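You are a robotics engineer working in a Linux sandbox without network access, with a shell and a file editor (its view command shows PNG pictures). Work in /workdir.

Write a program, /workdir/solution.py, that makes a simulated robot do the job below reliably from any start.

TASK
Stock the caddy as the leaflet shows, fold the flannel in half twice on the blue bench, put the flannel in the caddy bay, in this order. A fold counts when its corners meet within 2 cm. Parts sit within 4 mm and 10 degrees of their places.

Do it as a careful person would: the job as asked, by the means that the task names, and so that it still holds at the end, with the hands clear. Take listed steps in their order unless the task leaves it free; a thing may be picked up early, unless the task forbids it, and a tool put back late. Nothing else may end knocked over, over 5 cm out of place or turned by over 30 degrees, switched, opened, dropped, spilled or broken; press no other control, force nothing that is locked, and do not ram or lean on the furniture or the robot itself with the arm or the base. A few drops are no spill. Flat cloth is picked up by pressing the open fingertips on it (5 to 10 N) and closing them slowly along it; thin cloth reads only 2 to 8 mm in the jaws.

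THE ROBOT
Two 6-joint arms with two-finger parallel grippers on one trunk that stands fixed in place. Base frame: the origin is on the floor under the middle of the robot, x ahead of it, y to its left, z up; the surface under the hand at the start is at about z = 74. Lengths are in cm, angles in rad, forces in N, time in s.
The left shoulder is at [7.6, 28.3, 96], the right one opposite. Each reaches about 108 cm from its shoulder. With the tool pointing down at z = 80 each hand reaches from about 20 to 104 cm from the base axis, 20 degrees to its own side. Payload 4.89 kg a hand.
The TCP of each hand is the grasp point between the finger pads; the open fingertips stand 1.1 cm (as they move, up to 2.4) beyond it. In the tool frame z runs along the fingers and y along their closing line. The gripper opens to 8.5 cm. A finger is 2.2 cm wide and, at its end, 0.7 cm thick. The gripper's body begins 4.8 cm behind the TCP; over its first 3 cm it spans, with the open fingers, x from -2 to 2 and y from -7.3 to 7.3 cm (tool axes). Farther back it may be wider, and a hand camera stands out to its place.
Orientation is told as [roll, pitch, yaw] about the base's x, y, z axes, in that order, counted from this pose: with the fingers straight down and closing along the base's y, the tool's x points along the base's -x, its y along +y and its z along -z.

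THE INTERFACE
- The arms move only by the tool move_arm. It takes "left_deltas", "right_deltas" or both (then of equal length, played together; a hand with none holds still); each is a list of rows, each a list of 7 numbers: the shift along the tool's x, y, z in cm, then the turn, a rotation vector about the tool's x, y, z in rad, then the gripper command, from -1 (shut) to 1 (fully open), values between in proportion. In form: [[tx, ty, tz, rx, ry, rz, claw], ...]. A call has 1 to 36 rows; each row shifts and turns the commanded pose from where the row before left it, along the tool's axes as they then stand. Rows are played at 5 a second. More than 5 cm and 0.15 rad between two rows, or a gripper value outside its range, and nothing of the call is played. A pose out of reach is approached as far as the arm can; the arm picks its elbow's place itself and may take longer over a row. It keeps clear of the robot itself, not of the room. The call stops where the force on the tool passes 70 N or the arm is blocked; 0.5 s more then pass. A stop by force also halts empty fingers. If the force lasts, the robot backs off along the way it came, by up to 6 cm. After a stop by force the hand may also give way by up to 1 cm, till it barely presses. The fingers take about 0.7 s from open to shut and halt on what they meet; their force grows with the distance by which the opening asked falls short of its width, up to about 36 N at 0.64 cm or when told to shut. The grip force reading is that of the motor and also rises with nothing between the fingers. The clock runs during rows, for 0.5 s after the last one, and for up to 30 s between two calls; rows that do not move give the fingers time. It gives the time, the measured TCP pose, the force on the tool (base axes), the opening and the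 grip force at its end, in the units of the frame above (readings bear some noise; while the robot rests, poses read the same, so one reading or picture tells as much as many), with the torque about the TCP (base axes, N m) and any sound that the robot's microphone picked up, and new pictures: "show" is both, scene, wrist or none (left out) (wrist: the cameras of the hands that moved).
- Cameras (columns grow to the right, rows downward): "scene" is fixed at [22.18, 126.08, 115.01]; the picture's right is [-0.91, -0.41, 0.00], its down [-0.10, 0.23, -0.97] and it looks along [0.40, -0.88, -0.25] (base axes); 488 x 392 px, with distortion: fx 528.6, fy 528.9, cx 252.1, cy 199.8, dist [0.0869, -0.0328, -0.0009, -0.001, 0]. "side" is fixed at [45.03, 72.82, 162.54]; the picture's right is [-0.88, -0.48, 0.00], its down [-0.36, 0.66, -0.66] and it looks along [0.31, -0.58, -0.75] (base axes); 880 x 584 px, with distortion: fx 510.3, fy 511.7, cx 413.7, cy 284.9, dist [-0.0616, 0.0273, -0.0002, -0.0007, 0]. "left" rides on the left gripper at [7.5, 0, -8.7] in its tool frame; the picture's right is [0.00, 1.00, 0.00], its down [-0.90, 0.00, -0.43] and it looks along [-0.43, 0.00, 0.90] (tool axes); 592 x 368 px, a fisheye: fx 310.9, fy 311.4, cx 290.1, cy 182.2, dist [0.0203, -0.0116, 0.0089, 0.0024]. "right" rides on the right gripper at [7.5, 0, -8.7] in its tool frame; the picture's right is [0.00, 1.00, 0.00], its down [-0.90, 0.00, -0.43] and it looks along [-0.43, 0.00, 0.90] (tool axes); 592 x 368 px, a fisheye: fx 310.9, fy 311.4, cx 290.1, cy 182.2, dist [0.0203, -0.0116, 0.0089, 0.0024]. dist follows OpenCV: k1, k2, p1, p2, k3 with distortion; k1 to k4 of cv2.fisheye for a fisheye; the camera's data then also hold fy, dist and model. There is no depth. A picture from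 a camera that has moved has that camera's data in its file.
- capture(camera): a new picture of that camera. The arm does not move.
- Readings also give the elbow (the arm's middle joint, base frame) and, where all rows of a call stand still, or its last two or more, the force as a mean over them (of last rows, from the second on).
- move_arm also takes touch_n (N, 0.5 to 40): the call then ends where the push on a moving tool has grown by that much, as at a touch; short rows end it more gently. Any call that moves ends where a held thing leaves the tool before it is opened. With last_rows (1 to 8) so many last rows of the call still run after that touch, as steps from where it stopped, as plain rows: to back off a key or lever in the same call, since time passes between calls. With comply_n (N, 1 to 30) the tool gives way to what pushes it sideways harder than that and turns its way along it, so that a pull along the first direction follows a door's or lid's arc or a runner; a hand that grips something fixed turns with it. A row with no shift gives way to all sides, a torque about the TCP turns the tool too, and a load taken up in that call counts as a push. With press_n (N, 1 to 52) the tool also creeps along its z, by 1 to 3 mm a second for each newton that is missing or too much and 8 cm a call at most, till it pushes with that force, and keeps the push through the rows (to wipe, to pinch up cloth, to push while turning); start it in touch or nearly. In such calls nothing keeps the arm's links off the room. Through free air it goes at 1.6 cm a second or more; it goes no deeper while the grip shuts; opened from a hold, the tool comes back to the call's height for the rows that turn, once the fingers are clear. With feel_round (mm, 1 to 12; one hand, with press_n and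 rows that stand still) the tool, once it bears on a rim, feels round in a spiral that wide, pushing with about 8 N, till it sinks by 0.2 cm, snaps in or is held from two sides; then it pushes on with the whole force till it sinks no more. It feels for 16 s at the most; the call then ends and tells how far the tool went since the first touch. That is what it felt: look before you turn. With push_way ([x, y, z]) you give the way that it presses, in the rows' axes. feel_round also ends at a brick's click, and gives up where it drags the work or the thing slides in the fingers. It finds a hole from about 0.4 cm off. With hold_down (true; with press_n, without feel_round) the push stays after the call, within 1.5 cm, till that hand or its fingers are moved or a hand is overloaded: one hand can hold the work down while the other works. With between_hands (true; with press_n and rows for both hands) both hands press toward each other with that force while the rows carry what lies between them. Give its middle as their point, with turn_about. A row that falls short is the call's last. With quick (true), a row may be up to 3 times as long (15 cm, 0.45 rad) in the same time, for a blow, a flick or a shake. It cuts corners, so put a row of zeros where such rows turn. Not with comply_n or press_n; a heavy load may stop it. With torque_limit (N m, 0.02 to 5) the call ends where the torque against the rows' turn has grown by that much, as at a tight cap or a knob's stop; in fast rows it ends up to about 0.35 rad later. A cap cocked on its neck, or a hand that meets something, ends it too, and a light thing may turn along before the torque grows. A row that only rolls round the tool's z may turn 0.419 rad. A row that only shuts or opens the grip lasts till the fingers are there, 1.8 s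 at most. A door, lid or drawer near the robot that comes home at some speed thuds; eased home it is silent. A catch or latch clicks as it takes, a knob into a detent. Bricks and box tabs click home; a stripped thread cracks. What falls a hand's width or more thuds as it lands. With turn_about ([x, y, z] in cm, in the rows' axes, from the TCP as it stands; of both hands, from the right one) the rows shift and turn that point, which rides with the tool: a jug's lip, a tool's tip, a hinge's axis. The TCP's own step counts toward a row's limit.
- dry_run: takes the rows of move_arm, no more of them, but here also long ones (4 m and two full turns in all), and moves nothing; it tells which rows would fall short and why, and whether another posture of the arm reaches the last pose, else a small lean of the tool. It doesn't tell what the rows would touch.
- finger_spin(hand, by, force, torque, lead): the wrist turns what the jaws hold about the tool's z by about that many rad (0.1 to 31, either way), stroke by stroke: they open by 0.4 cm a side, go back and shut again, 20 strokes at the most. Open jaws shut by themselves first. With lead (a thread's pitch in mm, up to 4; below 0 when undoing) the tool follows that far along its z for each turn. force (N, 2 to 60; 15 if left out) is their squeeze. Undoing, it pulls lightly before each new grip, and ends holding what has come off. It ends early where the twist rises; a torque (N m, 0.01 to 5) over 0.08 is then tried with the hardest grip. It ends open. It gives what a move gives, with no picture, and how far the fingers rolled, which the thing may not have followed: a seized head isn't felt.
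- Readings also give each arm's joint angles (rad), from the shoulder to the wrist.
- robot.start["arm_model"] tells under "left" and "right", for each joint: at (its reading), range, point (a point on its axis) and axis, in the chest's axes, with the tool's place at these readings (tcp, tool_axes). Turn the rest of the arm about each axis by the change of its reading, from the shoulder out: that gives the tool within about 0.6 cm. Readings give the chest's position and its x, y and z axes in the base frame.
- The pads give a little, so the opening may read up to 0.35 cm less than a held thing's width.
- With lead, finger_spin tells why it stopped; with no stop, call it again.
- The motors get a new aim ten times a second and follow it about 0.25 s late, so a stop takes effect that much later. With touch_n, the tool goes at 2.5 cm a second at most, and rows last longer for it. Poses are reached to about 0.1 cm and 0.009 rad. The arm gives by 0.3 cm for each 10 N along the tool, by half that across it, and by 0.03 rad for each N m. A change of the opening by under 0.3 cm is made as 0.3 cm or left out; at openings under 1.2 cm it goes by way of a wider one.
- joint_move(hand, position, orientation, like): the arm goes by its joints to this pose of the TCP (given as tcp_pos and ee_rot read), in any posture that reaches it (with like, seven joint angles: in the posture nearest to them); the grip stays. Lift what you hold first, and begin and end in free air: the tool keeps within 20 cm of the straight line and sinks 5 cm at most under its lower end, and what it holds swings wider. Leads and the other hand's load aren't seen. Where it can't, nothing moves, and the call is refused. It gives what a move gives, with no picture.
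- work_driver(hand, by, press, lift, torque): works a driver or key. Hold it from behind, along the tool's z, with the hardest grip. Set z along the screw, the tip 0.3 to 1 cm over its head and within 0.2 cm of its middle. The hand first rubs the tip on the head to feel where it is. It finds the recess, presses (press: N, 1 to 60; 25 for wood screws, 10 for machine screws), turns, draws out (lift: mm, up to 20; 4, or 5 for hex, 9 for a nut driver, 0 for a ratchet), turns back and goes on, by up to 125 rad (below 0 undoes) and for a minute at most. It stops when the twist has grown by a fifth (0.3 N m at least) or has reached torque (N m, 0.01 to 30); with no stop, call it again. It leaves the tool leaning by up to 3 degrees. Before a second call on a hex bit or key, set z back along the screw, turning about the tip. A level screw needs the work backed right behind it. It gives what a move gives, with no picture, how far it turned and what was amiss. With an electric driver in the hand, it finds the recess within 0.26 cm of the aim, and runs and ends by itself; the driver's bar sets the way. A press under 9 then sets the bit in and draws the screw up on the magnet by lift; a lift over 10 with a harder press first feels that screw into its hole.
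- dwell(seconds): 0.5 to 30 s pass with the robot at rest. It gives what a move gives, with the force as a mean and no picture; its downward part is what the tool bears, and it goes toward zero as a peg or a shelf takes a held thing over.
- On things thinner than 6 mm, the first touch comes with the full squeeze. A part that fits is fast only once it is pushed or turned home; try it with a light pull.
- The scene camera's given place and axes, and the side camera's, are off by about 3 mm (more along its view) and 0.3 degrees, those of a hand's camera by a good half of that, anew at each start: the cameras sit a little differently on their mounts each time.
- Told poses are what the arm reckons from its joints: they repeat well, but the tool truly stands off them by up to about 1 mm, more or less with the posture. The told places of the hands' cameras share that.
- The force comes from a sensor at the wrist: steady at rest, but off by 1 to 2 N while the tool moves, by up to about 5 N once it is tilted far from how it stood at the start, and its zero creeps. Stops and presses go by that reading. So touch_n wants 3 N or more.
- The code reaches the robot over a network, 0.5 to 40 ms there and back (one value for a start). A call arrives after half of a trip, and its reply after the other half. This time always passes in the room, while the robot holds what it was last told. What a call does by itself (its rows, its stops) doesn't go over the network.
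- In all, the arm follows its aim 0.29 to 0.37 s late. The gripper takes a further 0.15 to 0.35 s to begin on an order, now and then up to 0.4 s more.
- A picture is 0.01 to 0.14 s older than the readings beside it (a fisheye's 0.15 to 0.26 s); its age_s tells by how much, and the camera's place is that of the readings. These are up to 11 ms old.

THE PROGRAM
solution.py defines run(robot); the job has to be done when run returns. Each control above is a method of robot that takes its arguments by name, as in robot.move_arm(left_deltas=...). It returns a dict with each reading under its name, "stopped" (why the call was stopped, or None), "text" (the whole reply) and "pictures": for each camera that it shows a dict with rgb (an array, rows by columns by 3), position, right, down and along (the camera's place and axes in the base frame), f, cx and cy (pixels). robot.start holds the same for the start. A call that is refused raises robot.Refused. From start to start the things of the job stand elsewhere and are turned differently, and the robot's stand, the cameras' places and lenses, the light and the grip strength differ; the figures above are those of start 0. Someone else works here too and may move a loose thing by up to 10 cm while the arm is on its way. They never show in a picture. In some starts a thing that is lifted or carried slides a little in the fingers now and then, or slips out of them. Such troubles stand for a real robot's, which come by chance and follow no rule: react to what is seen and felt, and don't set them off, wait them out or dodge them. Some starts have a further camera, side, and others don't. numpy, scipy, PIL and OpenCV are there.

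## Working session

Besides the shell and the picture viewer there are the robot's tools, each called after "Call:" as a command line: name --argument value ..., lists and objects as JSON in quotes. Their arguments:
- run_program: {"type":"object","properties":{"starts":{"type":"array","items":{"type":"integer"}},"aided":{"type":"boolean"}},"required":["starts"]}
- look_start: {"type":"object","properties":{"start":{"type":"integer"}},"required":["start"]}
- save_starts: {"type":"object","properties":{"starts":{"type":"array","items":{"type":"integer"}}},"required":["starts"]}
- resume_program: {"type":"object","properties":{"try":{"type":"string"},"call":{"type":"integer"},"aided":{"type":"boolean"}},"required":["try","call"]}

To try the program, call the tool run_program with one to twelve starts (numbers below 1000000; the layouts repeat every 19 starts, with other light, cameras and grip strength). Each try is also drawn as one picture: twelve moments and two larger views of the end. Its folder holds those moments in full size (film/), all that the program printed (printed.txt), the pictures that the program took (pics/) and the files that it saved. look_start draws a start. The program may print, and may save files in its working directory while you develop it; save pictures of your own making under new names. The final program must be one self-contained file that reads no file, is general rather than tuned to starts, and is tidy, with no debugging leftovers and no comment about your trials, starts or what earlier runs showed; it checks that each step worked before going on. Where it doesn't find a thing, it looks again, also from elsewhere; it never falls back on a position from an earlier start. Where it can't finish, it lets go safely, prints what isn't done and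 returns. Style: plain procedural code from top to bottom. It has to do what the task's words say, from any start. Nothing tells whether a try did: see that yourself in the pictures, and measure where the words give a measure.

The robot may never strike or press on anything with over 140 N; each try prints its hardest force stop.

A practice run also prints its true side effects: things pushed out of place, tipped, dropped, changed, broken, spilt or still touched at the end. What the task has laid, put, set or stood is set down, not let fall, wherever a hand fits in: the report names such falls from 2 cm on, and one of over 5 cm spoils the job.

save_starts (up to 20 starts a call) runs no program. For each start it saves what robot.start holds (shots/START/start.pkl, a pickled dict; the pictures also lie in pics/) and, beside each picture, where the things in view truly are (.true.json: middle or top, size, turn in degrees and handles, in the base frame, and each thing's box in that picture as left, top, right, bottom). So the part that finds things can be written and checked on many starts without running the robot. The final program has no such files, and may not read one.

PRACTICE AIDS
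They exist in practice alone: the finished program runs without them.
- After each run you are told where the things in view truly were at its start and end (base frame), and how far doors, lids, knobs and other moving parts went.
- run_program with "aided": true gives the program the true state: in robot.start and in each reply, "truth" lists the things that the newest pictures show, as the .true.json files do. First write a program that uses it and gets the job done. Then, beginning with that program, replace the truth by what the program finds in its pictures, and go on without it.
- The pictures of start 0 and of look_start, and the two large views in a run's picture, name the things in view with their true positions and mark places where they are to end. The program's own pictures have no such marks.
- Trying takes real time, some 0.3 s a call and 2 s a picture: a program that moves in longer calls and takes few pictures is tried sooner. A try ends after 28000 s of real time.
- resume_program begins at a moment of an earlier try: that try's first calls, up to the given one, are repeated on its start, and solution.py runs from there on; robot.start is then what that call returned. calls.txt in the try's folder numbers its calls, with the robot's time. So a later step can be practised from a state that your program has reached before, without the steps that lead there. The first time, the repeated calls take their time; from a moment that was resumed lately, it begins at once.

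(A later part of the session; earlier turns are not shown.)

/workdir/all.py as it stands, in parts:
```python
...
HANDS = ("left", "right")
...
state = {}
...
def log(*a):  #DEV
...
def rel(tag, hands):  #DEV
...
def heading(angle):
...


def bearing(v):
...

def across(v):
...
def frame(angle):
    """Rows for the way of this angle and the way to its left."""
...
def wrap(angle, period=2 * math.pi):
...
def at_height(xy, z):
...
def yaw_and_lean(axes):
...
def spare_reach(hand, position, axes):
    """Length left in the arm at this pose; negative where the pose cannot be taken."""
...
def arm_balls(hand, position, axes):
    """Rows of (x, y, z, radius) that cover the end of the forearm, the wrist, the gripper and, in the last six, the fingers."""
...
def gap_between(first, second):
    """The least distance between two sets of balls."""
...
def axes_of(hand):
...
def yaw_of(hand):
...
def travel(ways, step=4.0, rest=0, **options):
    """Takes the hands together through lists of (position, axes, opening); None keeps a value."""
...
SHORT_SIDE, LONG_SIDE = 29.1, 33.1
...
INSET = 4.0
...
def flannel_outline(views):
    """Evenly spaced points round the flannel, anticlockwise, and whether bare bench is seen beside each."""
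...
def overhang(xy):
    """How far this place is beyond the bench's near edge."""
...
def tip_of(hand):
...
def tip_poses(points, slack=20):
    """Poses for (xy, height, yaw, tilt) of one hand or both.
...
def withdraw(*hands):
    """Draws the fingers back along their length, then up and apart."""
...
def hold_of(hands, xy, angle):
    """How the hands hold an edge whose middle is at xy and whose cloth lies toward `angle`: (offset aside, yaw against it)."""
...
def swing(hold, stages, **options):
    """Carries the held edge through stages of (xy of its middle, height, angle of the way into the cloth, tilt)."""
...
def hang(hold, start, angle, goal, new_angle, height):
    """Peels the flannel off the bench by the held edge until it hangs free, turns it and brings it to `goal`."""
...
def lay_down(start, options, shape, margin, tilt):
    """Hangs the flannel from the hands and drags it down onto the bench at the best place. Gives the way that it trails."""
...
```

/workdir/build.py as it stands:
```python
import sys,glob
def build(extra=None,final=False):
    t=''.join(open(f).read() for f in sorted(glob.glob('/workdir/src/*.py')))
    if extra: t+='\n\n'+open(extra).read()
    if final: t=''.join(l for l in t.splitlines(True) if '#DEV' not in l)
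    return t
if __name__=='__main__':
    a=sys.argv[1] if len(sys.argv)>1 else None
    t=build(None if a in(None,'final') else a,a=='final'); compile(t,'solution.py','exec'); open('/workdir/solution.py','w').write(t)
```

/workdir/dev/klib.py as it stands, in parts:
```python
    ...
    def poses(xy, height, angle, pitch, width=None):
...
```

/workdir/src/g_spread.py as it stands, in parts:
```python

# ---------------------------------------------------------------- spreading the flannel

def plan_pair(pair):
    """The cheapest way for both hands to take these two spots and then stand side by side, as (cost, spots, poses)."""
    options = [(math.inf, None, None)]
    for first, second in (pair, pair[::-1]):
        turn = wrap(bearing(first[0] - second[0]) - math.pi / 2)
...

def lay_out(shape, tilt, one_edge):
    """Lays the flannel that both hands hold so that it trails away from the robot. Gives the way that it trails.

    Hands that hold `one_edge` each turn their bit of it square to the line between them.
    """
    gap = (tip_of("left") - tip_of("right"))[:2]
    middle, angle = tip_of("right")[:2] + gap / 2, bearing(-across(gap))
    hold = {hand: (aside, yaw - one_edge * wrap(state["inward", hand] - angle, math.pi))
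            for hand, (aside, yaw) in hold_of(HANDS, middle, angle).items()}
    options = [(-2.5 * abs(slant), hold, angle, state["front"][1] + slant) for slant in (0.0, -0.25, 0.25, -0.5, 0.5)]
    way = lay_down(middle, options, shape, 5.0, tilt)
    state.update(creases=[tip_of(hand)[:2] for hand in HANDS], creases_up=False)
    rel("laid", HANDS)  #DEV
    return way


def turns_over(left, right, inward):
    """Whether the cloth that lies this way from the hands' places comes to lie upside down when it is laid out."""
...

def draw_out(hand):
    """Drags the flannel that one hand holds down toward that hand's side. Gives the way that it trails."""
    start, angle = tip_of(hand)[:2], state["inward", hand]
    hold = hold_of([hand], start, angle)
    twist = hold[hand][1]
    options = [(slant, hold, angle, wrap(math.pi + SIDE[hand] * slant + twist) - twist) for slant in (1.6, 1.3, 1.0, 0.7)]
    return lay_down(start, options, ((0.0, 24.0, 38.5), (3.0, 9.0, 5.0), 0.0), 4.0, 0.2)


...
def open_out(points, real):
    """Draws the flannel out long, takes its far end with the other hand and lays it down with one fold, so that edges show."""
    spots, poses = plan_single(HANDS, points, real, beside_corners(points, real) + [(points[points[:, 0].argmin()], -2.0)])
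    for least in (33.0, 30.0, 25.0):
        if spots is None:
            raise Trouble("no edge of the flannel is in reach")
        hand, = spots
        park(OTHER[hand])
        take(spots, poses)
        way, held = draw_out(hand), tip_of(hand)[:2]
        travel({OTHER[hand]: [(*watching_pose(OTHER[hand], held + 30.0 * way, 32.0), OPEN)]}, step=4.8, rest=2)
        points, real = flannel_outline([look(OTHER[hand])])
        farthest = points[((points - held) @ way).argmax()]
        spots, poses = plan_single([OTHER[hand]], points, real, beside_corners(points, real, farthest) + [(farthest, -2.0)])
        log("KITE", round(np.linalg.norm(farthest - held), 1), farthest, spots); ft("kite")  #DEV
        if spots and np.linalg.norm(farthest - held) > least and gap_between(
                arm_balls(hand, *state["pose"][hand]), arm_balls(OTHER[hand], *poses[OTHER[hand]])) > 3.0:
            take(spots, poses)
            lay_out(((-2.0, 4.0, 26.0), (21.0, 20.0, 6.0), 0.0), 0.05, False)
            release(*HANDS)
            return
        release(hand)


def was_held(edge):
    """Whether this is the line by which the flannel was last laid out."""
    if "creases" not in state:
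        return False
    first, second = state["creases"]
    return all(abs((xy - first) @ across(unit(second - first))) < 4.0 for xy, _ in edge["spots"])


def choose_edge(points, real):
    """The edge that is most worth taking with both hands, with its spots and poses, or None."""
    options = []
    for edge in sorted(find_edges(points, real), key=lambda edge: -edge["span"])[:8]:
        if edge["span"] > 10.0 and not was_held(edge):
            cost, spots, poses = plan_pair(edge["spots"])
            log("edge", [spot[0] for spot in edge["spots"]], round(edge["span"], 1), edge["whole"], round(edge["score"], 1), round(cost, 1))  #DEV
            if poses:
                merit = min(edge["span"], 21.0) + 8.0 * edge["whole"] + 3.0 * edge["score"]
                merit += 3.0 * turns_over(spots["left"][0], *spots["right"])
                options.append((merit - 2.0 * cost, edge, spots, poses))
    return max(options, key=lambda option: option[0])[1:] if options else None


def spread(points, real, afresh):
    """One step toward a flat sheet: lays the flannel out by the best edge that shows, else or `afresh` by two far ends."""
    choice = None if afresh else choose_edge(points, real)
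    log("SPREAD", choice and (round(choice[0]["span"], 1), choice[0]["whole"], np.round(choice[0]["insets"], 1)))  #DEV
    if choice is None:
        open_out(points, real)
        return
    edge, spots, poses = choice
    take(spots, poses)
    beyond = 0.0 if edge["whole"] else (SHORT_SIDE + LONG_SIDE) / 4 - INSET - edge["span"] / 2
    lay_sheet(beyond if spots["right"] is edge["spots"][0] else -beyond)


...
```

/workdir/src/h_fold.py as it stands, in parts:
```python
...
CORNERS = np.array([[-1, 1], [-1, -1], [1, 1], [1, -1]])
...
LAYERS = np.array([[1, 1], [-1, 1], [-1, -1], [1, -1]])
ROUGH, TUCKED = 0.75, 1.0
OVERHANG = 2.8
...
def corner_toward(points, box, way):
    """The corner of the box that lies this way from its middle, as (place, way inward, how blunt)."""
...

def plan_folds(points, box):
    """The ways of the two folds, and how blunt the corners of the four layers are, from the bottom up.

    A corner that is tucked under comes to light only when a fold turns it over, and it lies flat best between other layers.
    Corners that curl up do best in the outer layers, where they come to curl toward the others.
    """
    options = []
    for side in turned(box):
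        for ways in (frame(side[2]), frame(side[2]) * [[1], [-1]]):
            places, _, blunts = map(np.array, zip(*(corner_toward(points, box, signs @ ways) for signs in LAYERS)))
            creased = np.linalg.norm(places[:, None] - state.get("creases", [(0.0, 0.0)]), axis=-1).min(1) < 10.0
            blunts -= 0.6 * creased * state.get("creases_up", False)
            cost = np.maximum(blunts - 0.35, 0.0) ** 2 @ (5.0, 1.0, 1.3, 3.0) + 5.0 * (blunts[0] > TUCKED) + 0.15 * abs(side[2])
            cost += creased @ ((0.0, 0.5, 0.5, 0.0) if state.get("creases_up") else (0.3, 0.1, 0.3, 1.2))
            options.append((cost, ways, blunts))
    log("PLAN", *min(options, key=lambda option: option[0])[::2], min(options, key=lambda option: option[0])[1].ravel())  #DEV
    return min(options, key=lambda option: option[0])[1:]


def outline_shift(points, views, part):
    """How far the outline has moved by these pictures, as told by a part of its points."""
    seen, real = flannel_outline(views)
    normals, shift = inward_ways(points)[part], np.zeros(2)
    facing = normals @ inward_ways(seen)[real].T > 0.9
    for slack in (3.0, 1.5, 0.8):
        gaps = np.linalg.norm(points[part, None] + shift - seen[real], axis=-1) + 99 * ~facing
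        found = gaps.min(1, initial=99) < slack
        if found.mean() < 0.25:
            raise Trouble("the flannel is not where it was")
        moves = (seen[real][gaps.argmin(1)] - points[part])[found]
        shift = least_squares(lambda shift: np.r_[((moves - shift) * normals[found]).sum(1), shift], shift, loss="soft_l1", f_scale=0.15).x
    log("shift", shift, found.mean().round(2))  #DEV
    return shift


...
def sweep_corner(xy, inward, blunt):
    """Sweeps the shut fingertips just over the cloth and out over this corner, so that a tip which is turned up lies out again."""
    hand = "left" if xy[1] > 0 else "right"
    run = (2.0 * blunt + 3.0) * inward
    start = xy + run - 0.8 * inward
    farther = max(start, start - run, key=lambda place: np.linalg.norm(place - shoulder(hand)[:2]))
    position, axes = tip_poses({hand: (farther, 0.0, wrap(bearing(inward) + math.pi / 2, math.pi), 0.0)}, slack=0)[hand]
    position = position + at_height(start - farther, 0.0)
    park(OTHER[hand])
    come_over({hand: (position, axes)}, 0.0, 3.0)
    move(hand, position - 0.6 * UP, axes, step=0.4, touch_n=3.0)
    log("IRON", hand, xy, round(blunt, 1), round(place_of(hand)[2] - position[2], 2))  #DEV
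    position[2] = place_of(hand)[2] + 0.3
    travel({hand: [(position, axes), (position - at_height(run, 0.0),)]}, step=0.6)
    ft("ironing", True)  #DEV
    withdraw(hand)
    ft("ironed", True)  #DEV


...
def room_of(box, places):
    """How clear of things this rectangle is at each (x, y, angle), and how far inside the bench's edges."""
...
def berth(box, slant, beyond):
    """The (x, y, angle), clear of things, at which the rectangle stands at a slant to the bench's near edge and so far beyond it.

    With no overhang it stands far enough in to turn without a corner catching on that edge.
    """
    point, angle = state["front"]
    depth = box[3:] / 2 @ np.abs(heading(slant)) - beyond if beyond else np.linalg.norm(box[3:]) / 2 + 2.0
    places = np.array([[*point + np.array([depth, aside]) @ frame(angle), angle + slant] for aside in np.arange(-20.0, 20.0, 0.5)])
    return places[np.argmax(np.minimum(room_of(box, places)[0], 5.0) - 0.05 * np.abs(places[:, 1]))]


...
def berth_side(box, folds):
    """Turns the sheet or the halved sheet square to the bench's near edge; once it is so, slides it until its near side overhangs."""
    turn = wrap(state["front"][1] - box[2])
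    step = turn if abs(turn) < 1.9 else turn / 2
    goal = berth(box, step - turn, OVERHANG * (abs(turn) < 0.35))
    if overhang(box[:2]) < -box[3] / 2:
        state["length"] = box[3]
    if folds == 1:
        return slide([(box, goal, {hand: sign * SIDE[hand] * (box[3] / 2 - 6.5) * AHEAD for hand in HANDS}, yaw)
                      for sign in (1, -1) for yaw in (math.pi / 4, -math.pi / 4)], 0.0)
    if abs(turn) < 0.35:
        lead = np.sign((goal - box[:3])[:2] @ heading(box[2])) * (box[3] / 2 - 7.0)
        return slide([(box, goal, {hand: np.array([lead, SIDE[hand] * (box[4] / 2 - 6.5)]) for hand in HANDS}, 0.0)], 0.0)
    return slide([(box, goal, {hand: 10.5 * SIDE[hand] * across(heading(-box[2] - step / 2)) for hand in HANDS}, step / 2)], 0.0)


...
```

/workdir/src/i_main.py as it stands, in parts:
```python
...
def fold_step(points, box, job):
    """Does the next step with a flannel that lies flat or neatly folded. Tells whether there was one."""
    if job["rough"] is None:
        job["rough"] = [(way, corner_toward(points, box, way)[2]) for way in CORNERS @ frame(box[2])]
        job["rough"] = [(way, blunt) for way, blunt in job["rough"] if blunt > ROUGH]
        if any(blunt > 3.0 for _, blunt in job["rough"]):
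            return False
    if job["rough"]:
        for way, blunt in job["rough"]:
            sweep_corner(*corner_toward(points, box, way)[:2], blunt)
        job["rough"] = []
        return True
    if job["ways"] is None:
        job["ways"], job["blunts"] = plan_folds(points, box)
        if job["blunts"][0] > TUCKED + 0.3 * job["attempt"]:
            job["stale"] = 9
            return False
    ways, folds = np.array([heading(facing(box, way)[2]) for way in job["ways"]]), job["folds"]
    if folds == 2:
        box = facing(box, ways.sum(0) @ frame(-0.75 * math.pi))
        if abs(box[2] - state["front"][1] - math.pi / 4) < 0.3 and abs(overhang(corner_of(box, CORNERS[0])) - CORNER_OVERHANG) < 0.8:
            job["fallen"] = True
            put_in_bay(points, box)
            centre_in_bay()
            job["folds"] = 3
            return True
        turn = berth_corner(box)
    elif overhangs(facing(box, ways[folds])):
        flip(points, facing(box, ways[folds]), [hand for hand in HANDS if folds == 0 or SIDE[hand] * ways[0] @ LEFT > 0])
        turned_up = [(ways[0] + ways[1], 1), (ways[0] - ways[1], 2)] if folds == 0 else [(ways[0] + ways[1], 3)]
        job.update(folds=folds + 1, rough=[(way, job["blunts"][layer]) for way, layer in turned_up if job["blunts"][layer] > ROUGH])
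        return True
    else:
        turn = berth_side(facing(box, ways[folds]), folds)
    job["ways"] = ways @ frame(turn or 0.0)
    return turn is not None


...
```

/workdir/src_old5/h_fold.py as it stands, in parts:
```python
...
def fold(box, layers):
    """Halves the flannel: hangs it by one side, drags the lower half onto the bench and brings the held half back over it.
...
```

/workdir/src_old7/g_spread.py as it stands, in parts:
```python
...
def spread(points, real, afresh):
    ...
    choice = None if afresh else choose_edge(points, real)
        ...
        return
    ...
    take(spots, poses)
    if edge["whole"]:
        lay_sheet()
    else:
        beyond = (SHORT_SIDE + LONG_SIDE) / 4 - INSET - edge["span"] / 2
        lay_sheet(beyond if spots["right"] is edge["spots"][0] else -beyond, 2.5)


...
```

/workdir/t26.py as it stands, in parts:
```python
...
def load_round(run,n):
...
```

```bash
cd /workdir
grep -A3 "^\[6.*|406|" runs/044_start88/log.txt | grep BOX; grep "|406|.*BOX" runs/044_start88/log.txt; grep "|380|.*BOX" runs/044_start86/log.txt; grep "|481|.*BOX" runs/044_start88/log.txt
python3 - <<'E'
p='src/g_spread.py'; s=open(p).read()
a=s.index('def lay_out('); b=s.index('def draw_out(')
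s=s[:a]+'''def hold_of_both(about, one_edge):
    """The middle between the hands, the angle away from the robot that is square to them plus `about`, and the hold for that angle.

    Hands that hold `one_edge` each turn their bit of it square to the line between them.
    """
    gap = (tip_of("left") - tip_of("right"))[:2]
    middle, angle = tip_of("right")[:2] + gap / 2, bearing(-across(gap)) + about
    return middle, angle, {hand: (aside, yaw - one_edge * wrap(state["inward", hand] - angle, math.pi))
                           for hand, (aside, yaw) in hold_of(HANDS, middle, angle).items()}


def lay_out(about, one_edge, shape, tilt):
    """Lays the flannel that both hands hold so that it trails away from the robot, or turned by `about`. Gives the way that it trails."""
    middle, angle, hold = hold_of_both(about, one_edge)
    options = [(-2.5 * abs(slant), hold, angle, state["front"][1] + about + slant) for slant in (0.0, -0.25, 0.25, -0.5, 0.5)]
    return lay_down(middle, options, shape, 5.0, tilt)


def lay_over_edge(length, beyond, offset):
    """Hangs the flannel in front of the bench and draws it up over the near edge, so that no corner tucks under.

    It is left so far `beyond` that edge. Gives the way that it trails.
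    """
    middle, angle, hold = hold_of_both(math.pi, True)
    new_angle, run = state["front"][1] + math.pi, length - HEM - beyond
    way, place = heading(new_angle), berth(np.array([0.0, 0.0, 0.0, length, LONG_SIDE]), 0.0, beyond)[:2]
    end = place + (HEM - length / 2) * way + offset * across(way)
    log("place", end, "over edge", length, beyond)  #DEV
    hang(hold, middle, angle, end + (run + 6.0) * way, new_angle, length + 2.0)
    state["flannel"] = place
    stages = ((run + 6.0, length - 9.0, 0.0), (run / 2, 0.45 * run, 0.15), (3.0, 2.2, 0.5), (0.0, 1.2, 0.5))
    swing(hold, [(end + run * way, height, new_angle, tilt) for run, height, tilt in stages], step=2.0)
    return way


def is_near_edge(left, right, inward):
    """Whether cloth that lies this way from the hands' places is beyond them once they stand side by side."""
    return across(left - right) @ inward < 0


def lay_sheet(length=None, offset=0.0):
    """Lays out the flannel that hangs by one edge, with its middle `offset` toward the left hand, and lets go.

    The sheet is turned over, so that the creases of the pinches stand up and the fingers can stroke them out as they leave.
    Where its hanging length is known, it is laid ready for the first fold.
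    """
    near = is_near_edge(tip_of("left")[:2], tip_of("right")[:2], heading(state["inward", "left"]))
    if near:
        way = lay_over_edge(length or LONG_SIDE, OVERHANG + 0.3 if length else -1.5, offset)
    else:
        way = lay_out(0.0, True, ((-4.0, LONG_SIDE - 2.0), (LONG_SIDE / 2,) * 2, offset), 0.5)
    state["held"] = [tip_of(hand)[:2] for hand in HANDS]
    log("TURNED near", near, length); rel("laid", HANDS)  #DEV
    travel({hand: [(None, None, 1.4), (None, None, 3.0)] for hand in HANDS}, rest=2)
    ends = tip_poses({hand: (tip_of(hand)[:2] - 6.5 * way, 0.3, yaw_of(hand), -0.1 * way) for hand in HANDS})
    travel({hand: [(position + at_height(run * way, rise + np.abs(axes[2, :2]) @ (1.1, 2.2)), axes)
                   for run, rise in ((6.5, 0.4), (5.0, 0.1), (0.0, 0.1))] for hand, (position, axes) in ends.items()}, step=0.6)
    rel("swept", HANDS)  #DEV
    withdraw(*HANDS)


'''+s[b:]
s=s.replace('''            lay_out(((-2.0, 4.0, 26.0), (21.0, 20.0, 6.0), 0.0), 0.05, False)
''','''            lay_out(math.pi, False, ((-2.0, 4.0, 26.0), (21.0, 20.0, 6.0), 0.0), 0.05)
            state["held"] = [tip_of(hand)[:2] for hand in HANDS]
''')
s=s.replace('''    if "creases" not in state:
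        return False
    first, second = state["creases"]''','''    if "held" not in state:
        return False
    first, second = state["held"]''')
s=s.replace("merit += 3.0 * turns_over(spots","merit += 5.0 * is_near_edge(spots")
s=s.replace('''    beyond = 0.0 if edge["whole"] else (SHORT_SIDE + LONG_SIDE) / 4 - INSET - edge["span"] / 2
    lay_sheet(beyond if spots["right"] is edge["spots"][0] else -beyond)
''','''    if edge["whole"]:
        lay_sheet(SHORT_SIDE if edge["span"] + sum(edge["insets"]) > (SHORT_SIDE + LONG_SIDE) / 2 - 0.5 else LONG_SIDE)
    else:
        beyond = (SHORT_SIDE + LONG_SIDE) / 4 - INSET - edge["span"] / 2
        lay_sheet(offset=beyond if spots["right"] is edge["spots"][0] else -beyond)
''')
s=s.replace('''# ---------------------------------------------------------------- spreading the flannel

''','''# ---------------------------------------------------------------- spreading the flannel

HEM = 3.4


''')
open(p,'w').write(s)

p='src/h_fold.py'; s=open(p).read()
a=s.index('def plan_folds('); b=s.index('def outline_shift(')
s=s[:a]+'''def plan_folds(points, box):
    """The ways of the two folds, the first from the near side, and how blunt the bottom layer's corner is.

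    A corner that is tucked under comes to light only when a fold turns it over, and it lies flat best between other layers.
    """
    options = []
    for ways in (frame(box[2]), frame(box[2]) * [[1], [-1]]):
        blunts = np.array([corner_toward(points, box, signs @ ways)[2] for signs in LAYERS])
        options.append((np.maximum(blunts - 0.35, 0.0) ** 2 @ (5.0, 1.0, 1.3, 3.0) + 5.0 * (blunts[0] > TUCKED), ways, blunts[0]))
        log("PLAN", round(options[-1][0], 2), blunts, ways.ravel())  #DEV
    return min(options, key=lambda option: option[0])[1:]


'''+s[b:]
s=s.replace('''    return places[np.argmax(np.minimum(room_of(box, places)[0], 5.0) - 0.05 * np.abs(places[:, 1]))]''',
'''    detour = 0.05 * np.abs(places[:, 1] - box[1]) + 0.1 * np.maximum(np.abs(places[:, 1]) - 3.0, 0.0)
    return places[np.argmax(np.minimum(room_of(box, places)[0], 4.0) - detour)]''')
s=s.replace('''    step = turn if abs(turn) < 1.9 else turn / 2
    goal = berth(box, step - turn, OVERHANG * (abs(turn) < 0.35))''','''    goal = berth(box, 0.0, OVERHANG * (abs(turn) < 0.35))''')
s=s.replace("across(heading(-box[2] - step / 2)) for hand in HANDS}, step / 2)], 0.0)","across(heading(-box[2] - turn / 2)) for hand in HANDS}, turn / 2)], 0.0)")
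open(p,'w').write(s)

p='src/i_main.py'; s=open(p).read()
s=s.replace('''        job["rough"] = [(way, corner_toward(points, box, way)[2]) for way in CORNERS @ frame(box[2])]
        job["rough"] = [(way, blunt) for way, blunt in job["rough"] if blunt > ROUGH]
        if any(blunt > 3.0 for _, blunt in job["rough"]):
            return False
    if job["rough"]:
        for way, blunt in job["rough"]:
            sweep_corner(*corner_toward(points, box, way)[:2], blunt)
''','''        corners = [(way, *corner_toward(points, box, way)) for way in CORNERS @ frame(box[2])]
        if any(blunt > 3.0 for *_, blunt in corners):
            return False
        job["rough"] = [way for way, xy, _, blunt in corners if blunt > ROUGH and overhang(xy) < 0.0]
    if job["rough"]:
        for way in job["rough"]:
            sweep_corner(*corner_toward(points, box, way))
''')
s=s.replace('''        job["ways"], job["blunts"] = plan_folds(points, box)
        if job["blunts"][0] > TUCKED''','''        job["ways"], blunt = plan_folds(points, box)
        if blunt > TUCKED''')
s=s.replace('''        turned_up = [(ways[0] + ways[1], 1), (ways[0] - ways[1], 2)] if folds == 0 else [(ways[0] + ways[1], 3)]
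        job.update(folds=folds + 1, rough=[(way, job["blunts"][layer]) for way, layer in turned_up if job["blunts"][layer] > ROUGH])
''','''        job.update(folds=folds + 1, rough=[ways[0] + ways[1], ways[0] - ways[1]][:2 - folds])
''')
open(p,'w').write(s)
p='src/h_fold.py'; s=open(p).read()
s=s.replace("run = (2.0 * blunt + 3.0) * inward","run = (2.0 * max(blunt, 1.3) + 3.0) * inward")
open(p,'w').write(s)
E
python3 lint.py; grep -n "creases" src/*.py
```

```text
[678|406|1415] BOX 0 [80.83  2.61  0.04 31.01 28.65] ragged 0.66 [-0.26 -1.88  0.12  0.43] False
[678|406|1415] BOX 0 [80.83  2.61  0.04 31.01 28.65] ragged 0.66 [-0.26 -1.88  0.12  0.43] False
[678|380|1529] BOX 0 [78.78  3.16  0.2  24.66 33.15] ragged 2.79 [ 0.69 -0.17  0.24  0.56] False
[832|481|1869] BOX 0 [88.82 16.98  0.06 33.18 27.23] ragged 0.44 [0.27 0.81 0.06 0.49] False
dups set() 2249
unused ['run']
dups set() 2163
src/g_spread.py:63:    The sheet is turned over, so that the creases of the pinches stand up and the fingers can stroke them out as they leave.
```

```bash
cd /workdir; python3 - <<'E'
p='src/g_spread.py'; s=open(p).read()
s=s.replace("OVERHANG + 0.3 if length else -1.5","OVERHANG + 0.3 if length else -2.0")
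s=s.replace("(tip_of(hand)[:2] - 6.5 * way, 0.3, yaw_of(hand), -0.1 * way)","(tip_of(hand)[:2] - 6.0 * way, 0.3, yaw_of(hand), -0.15 * way)")
s=s.replace("((6.5, 0.4), (5.0, 0.1), (0.0, 0.1))","((6.0, 0.4), (4.5, 0.1), (0.0, 0.1))")
open(p,'w').write(s)
E
cat > t34.py <<'E'
from t26 import *
import off
off.log=log; off.rel=lambda *a:0; off.ft=lambda *a:0
V=True
def fplay(tracks,**o):
    worst=min(spare_reach(h,p[0],p[1]) for h,t in tracks.items() for p in t)
    n=max(map(len,tracks.values()))
    gap=min(gap_between(*(arm_balls(h,*tracks[h][min(i,len(tracks[h])-1)][:2]) for h in HANDS)) for i in range(n)) if len(tracks)==2 else 99
    for h,t in tracks.items():
        state['pose'][h]=t[-1][:2]; state['asked'][h]=t[-1][2]; state['reply'][h+'_width']=max(t[-1][2],0.2)
    if V: print('      play',n,'spare %.1f gap %.1f'%(worst,gap),*[(tip_of(h).round(1).tolist(),np.r_[yaw_and_lean(axes_of(h))].round(2).tolist()) for h in tracks])
    return True
off.play=fplay; off.edge_shift=lambda *a:0.0
def fpinch(poses,w,p):
    for h in poses: state['pose'][h]=poses[h]; state['asked'][h]=0; state['reply'][h+'_width']=0.2
    return []
off.pinch=fpinch
if __name__=='__main__':
  for a in sys.argv[1:]:
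    run,n=a.split(':'); n=int(n)
    vs=load_round(run,n); pts,real=flannel_outline(vs); print(run,n,state['front'],np.round(vs[1]['T']['flannel']['own_corners'],1).tolist())
    state['pose']={v['hand']:v['pose'] for v in vs}; state['reply']={h+'_width':8.5 for h in HANDS}; state['asked']={h:8.5 for h in HANDS}
    state.pop('held',None); t=time.time()
    try: spread(pts,real,False)
    except Trouble as e: print('TROUBLE',e)
    print('t',time.time()-t)
E
python3 t34.py 042_start69:$(ls runs/042_start69/s0* | sed -n 2p | grep -o '[0-9]*.pkl' | tr -d .pkl) 044_start88:442 044_start88:355 043_start61:463 044_start86:338 2>&1 | cut -c1-200
```

```text
042_start69 324 (array([64.68,  0.  ]), -0.0018571136397609754) [[79.7, -8.6, 74.1], [91.0, -15.3, 74.8], [72.7, 11.0, 74.1], [96.5, 14.6, 75.2]]
    edge [array([76.01, 12.85]), array([91.6 , 20.04])] 17.2 False 1.4 0.5
    edge [array([74.62,  7.44]), array([80.88, -2.28])] 11.6 False 1.4 0.5
    SPREAD (np.float64(17.2), False, array([4.]))
      play 24 spare 1.8 gap 2.2 ([92.0, 19.1, 80.5], [-2.78, -0.05, -0.05]) ([76.5, 11.9, 80.5], [0.53, 0.08, 0.01])
      play 3 spare 2.0 gap 2.2 ([92.0, 19.1, 76.5], [-2.78, -0.05, -0.05]) ([76.5, 11.9, 76.5], [0.53, 0.08, 0.01])
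    place [96.37 -3.02] over edge 33.1 -2.0
      play 35 spare 1.6 gap 1.7 ([58.7, 5.5, 109.1], [-1.57, 0.0, 0.0]) ([58.7, -11.5, 109.1], [1.57, 0.0, 0.0])
      play 31 spare 1.5 gap 3.6 ([96.4, 5.5, 75.2], [-1.57, 0.17, -0.27]) ([96.4, -11.5, 75.2], [1.57, 0.13, 0.21])
    TURNED near True None
      play 4 spare 1.5 gap 10.0 ([96.4, 5.5, 75.2], [-1.57, 0.17, -0.27]) ([96.4, -11.5, 75.2], [1.57, 0.13, 0.21])
      play 14 spare 1.6 gap 6.5 ([102.4, 5.5, 75.6], [-1.57, 0.51, -0.14]) ([102.4, -11.5, 75.4], [1.57, 0.44, 0.09])
      play 3 spare 2.2 gap 6.8 ([100.9, 5.9, 79.2], [-1.57, 0.51, -0.14]) ([101.1, -11.8, 79.1], [1.57, 0.44, 0.09])
      play 4 spare 1.6 gap 10.1 ([100.9, 11.9, 87.0], [-1.57, 0.37, -0.12]) ([101.1, -17.8, 87.0], [1.57, 0.32, 0.08])
t 0.19548964500427246
044_start88 442 (array([64.65,  0.  ]), 0.0006768964042680025) [[103.7, 16.7, 74.2], [74.7, 16.4, 75.5], [76.7, -16.5, 74.1], [103.6, -6.9, 74.1]]
    edge [array([74.36, 12.21]), array([ 75.61, -12.91])] 25.2 True 1.1 0.0
    edge [array([ 80.29, -15.78]), array([100.26,  -8.17])] 21.4 True 1.1 inf
    edge [array([78.53, 16.16]), array([99.  , 15.96])] 20.5 True 0.6 1.9
    edge [array([99.  , 15.96]), array([78.53, 16.16])] 20.5 True 0.6 1.9
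    edge [array([100.26,  -8.17]), array([ 82.42, -15.25])] 19.2 False 1.1 inf
    edge [array([ 75.61, -12.91]), array([74.32,  3.02])] 16.0 False 1.2 0.0
    SPREAD (np.float64(25.2), np.True_, array([4., 4.]))
      play 17 spare 4.9 gap 10.0 ([75.4, 12.2, 80.5], [-1.63, 0.03, -0.0]) ([76.7, -12.8, 80.5], [1.64, 0.03, 0.0])
      play 3 spare 16.5 gap 11.7 ([75.4, 12.2, 76.5], [-1.63, 0.03, -0.0]) ([76.7, -12.8, 76.5], [1.64, 0.03, 0.0])
    place [87.25  0.02] over edge 29.1 3.0999999999999996
      play 31 spare 5.4 gap 11.6 ([58.6, 12.5, 105.1], [-1.57, 0.0, 0.0]) ([58.7, -12.5, 105.1], [1.57, 0.0, 0.0])
      play 26 spare 2.0 gap 11.6 ([87.2, 12.5, 75.2], [-1.57, -0.19, -0.11]) ([87.3, -12.5, 75.2], [1.57, -0.19, 0.11])
    TURNED near True 29.1
      play 4 spare 2.0 gap 14.6 ([87.2, 12.5, 75.2], [-1.57, -0.19, -0.11]) ([87.3, -12.5, 75.2], [1.57, -0.19, 0.11])
      play 14 spare 4.2 gap 11.6 ([93.2, 12.5, 74.7], [-1.57, 0.15, 0.0]) ([93.3, -12.5, 74.7], [1.57, 0.15, 0.0])
      play 3 spare 4.2 gap 11.6 ([92.8, 12.5, 78.7], [-1.57, 0.15, 0.0]) ([92.8, -12.5, 78.7], [1.57, 0.15, 0.0])
      play 5 spare 1.7 gap 14.1 ([92.8, 18.5, 87.0], [-1.57, 0.03, -0.01]) ([92.8, -18.5, 87.0], [1.57, 0.03, 0.01])
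t 0.3338508605957031
044_start88 355 (array([64.65,  0.  ]), 0.0006768964042680025) [[85.0, 1.4, 74.5], [66.6, -16.1, 74.6], [74.5, 10.4, 74.1], [72.5, 20.4, 74.3]]
    edge [array([81.65, -1.06]), array([ 68.11, -14.89])] 19.4 False 0.7 0.3
    edge [array([82. ,  4.3]), array([73.43, 15.92])] 14.4 False 0.7 0.3
    SPREAD (np.float64(19.4), False, array([3.9]))
      play 23 spare 5.1 gap 6.1 ([81.0, -0.2, 80.5], [-2.47, -0.02, 0.02]) ([67.4, -14.1, 80.5], [0.74, -0.02, 0.02])
      play 3 spare 5.3 gap 6.1 ([81.0, -0.2, 76.5], [-2.47, -0.02, 0.02]) ([67.4, -14.1, 76.5], [0.74, -0.02, 0.02])
    place [70.  2.] angle 0.00 room 5.6 inside 2.0 strain 0.21 8
      play 36 spare 1.5 gap 5.6 ([106.6, 11.7, 108.1], [-1.57, 0.83, -0.25]) ([106.6, -7.7, 108.1], [1.57, 0.91, 0.31])
      play 24 spare 2.2 gap 6.0 ([70.0, 11.7, 75.2], [-1.57, 0.5, 0.0]) ([70.0, -7.7, 75.2], [1.57, 0.5, 0.0])
    TURNED near False None
      play 4 spare 30.4 gap 6.0 ([70.0, 11.7, 75.2], [-1.57, 0.5, 0.0]) ([70.0, -7.7, 75.2], [1.57, 0.5, 0.0])
      play 16 spare 16.3 gap 6.0 ([64.0, 11.7, 74.7], [-1.57, -0.15, -0.0]) ([64.0, -7.7, 74.7], [1.57, -0.15, -0.0])
      play 3 spare 20.7 gap 6.0 ([64.4, 11.7, 78.7], [-1.57, -0.15, -0.0]) ([64.5, -7.7, 78.7], [1.57, -0.15, -0.0])
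      play 5 spare 21.8 gap 8.4 ([64.4, 17.7, 87.0], [-1.57, 0.0, 0.0]) ([64.5, -13.7, 87.0], [1.57, 0.0, 0.0])
t 1.0707693099975586
043_start61 463 (array([49.87,  0.  ]), -0.0005397342795806443) [[68.1, -0.9, 74.1], [52.8, 20.6, 74.1], [73.9, 6.1, 74.7], [58.9, -18.0, 74.1]]
    edge [array([70.94,  7.88]), array([53.53, 19.5 ])] 20.9 False 1.0 0.3
    edge [array([71.91,  2.19]), array([ 61.28, -15.43])] 20.6 True 0.3 0.2
    edge [array([ 61.28, -15.43]), array([71.91,  2.19])] 20.6 True 0.3 0.2
    SPREAD (np.float64(20.6), np.True_, array([4., 4.]))
      play 21 spare 15.1 gap 7.2 ([71.0, 2.8, 80.5], [-2.16, -0.03, 0.02]) ([60.4, -14.8, 80.5], [0.93, -0.02, 0.02])
      play 3 spare 15.3 gap 7.2 ([71.0, 2.8, 76.5], [-2.16, -0.03, 0.02]) ([60.4, -14.8, 76.5], [0.93, -0.02, 0.02])
    place [56.  0.] angle -0.00 room 5.4 inside 2.5 strain 0.08 5
      play 35 spare 1.6 gap 7.1 ([92.6, 10.2, 108.1], [-1.57, 0.34, -0.12]) ([92.6, -10.3, 108.1], [1.57, 0.34, 0.12])
      play 25 spare 3.3 gap 7.1 ([56.0, 10.3, 75.2], [-1.57, 0.5, -0.0]) ([56.0, -10.3, 75.2], [1.57, 0.5, -0.0])
    TURNED near False 33.1
      play 4 spare 43.5 gap 7.1 ([56.0, 10.3, 75.2], [-1.57, 0.5, -0.0]) ([56.0, -10.3, 75.2], [1.57, 0.5, -0.0])
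      play 16 spare 30.0 gap 7.1 ([50.0, 10.3, 74.7], [-1.57, -0.15, 0.0]) ([50.0, -10.3, 74.7], [1.57, -0.15, 0.0])
      play 3 spare 34.1 gap 7.1 ([50.5, 10.3, 78.7], [-1.57, -0.15, 0.0]) ([50.4, -10.3, 78.7], [1.57, -0.15, 0.0])
      play 5 spare 35.1 gap 9.5 ([50.5, 16.3, 87.0], [-1.57, 0.0, 0.0]) ([50.4, -16.3, 87.0], [1.57, 0.0, 0.0])
t 1.1021952629089355
044_start86 338 (array([64.59,  0.  ]), 0.005497702392416603) [[97.1, 13.5, 74.8], [93.3, -13.3, 75.4], [65.1, -15.2, 75.2], [71.3, 8.1, 74.1]]
    edge [array([92.71, 12.57]), array([68.96,  9.75])] 23.9 False 1.2 0.9
    edge [array([97.37,  9.41]), array([98.36, -3.41])] 12.9 False 1.2 2.4
    SPREAD (np.float64(23.9), False, array([4.]))
      play 13 spare 1.9 gap 2.5 ([92.9, 11.5, 80.5], [0.21, 0.07, -0.02]) ([69.2, 8.7, 80.5], [0.24, 0.08, -0.01])
      play 3 spare 2.1 gap 2.5 ([92.9, 11.5, 76.5], [0.21, 0.07, -0.02]) ([69.2, 8.7, 76.5], [0.24, 0.08, -0.01])
    place [96.29 -0.23] over edge 33.1 -2.0
      play 36 spare 1.5 gap 2.2 ([58.5, 11.5, 109.1], [1.58, 0.0, 0.0]) ([58.7, -12.4, 109.1], [1.58, 0.0, 0.0])
      play 31 spare 1.8 gap 7.3 ([96.2, 11.7, 75.2], [1.58, 0.13, -0.21]) ([96.4, -12.2, 75.2], [1.58, 0.13, 0.2])
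    TURNED near True None
      play 4 spare 2.1 gap 12.4 ([96.2, 11.7, 75.2], [1.58, 0.13, -0.21]) ([96.4, -12.2, 75.2], [1.58, 0.13, 0.2])
      play 14 spare 1.6 gap 9.2 ([102.2, 11.7, 75.4], [1.58, 0.41, -0.08]) ([102.4, -12.1, 75.4], [1.58, 0.41, 0.08])
      play 3 spare 2.0 gap 9.3 ([101.0, 12.0, 79.1], [1.58, 0.41, -0.08]) ([101.2, -12.4, 79.1], [1.58, 0.41, 0.08])
      play 4 spare 1.7 gap 12.6 ([101.0, 18.0, 87.0], [1.58, 0.32, -0.08]) ([101.2, -18.4, 87.0], [1.58, 0.32, 0.08])
t 0.1880342960357666
```

```bash
cd /workdir; cat b.sh; wc -l src/*.py; cat dev/m4.py
```

```text
#!/bin/bash
cd /workdir; cat "$@" > dev/_x.py; python3 build.py dev/_x.py
   403 src/a_core.py
   108 src/b_caddy.py
   156 src/c_parts.py
   410 src/d_stock.py
   206 src/e_flannel.py
   250 src/f_handle.py
   190 src/g_spread.py
   429 src/h_fold.py
    97 src/i_main.py
  2249 total
import traceback
real_run = run
def run(robot):
    state["rounds"] = 28
    try:
        real_run(robot)
    except Exception:
        log("CRASH", traceback.format_exc())
```

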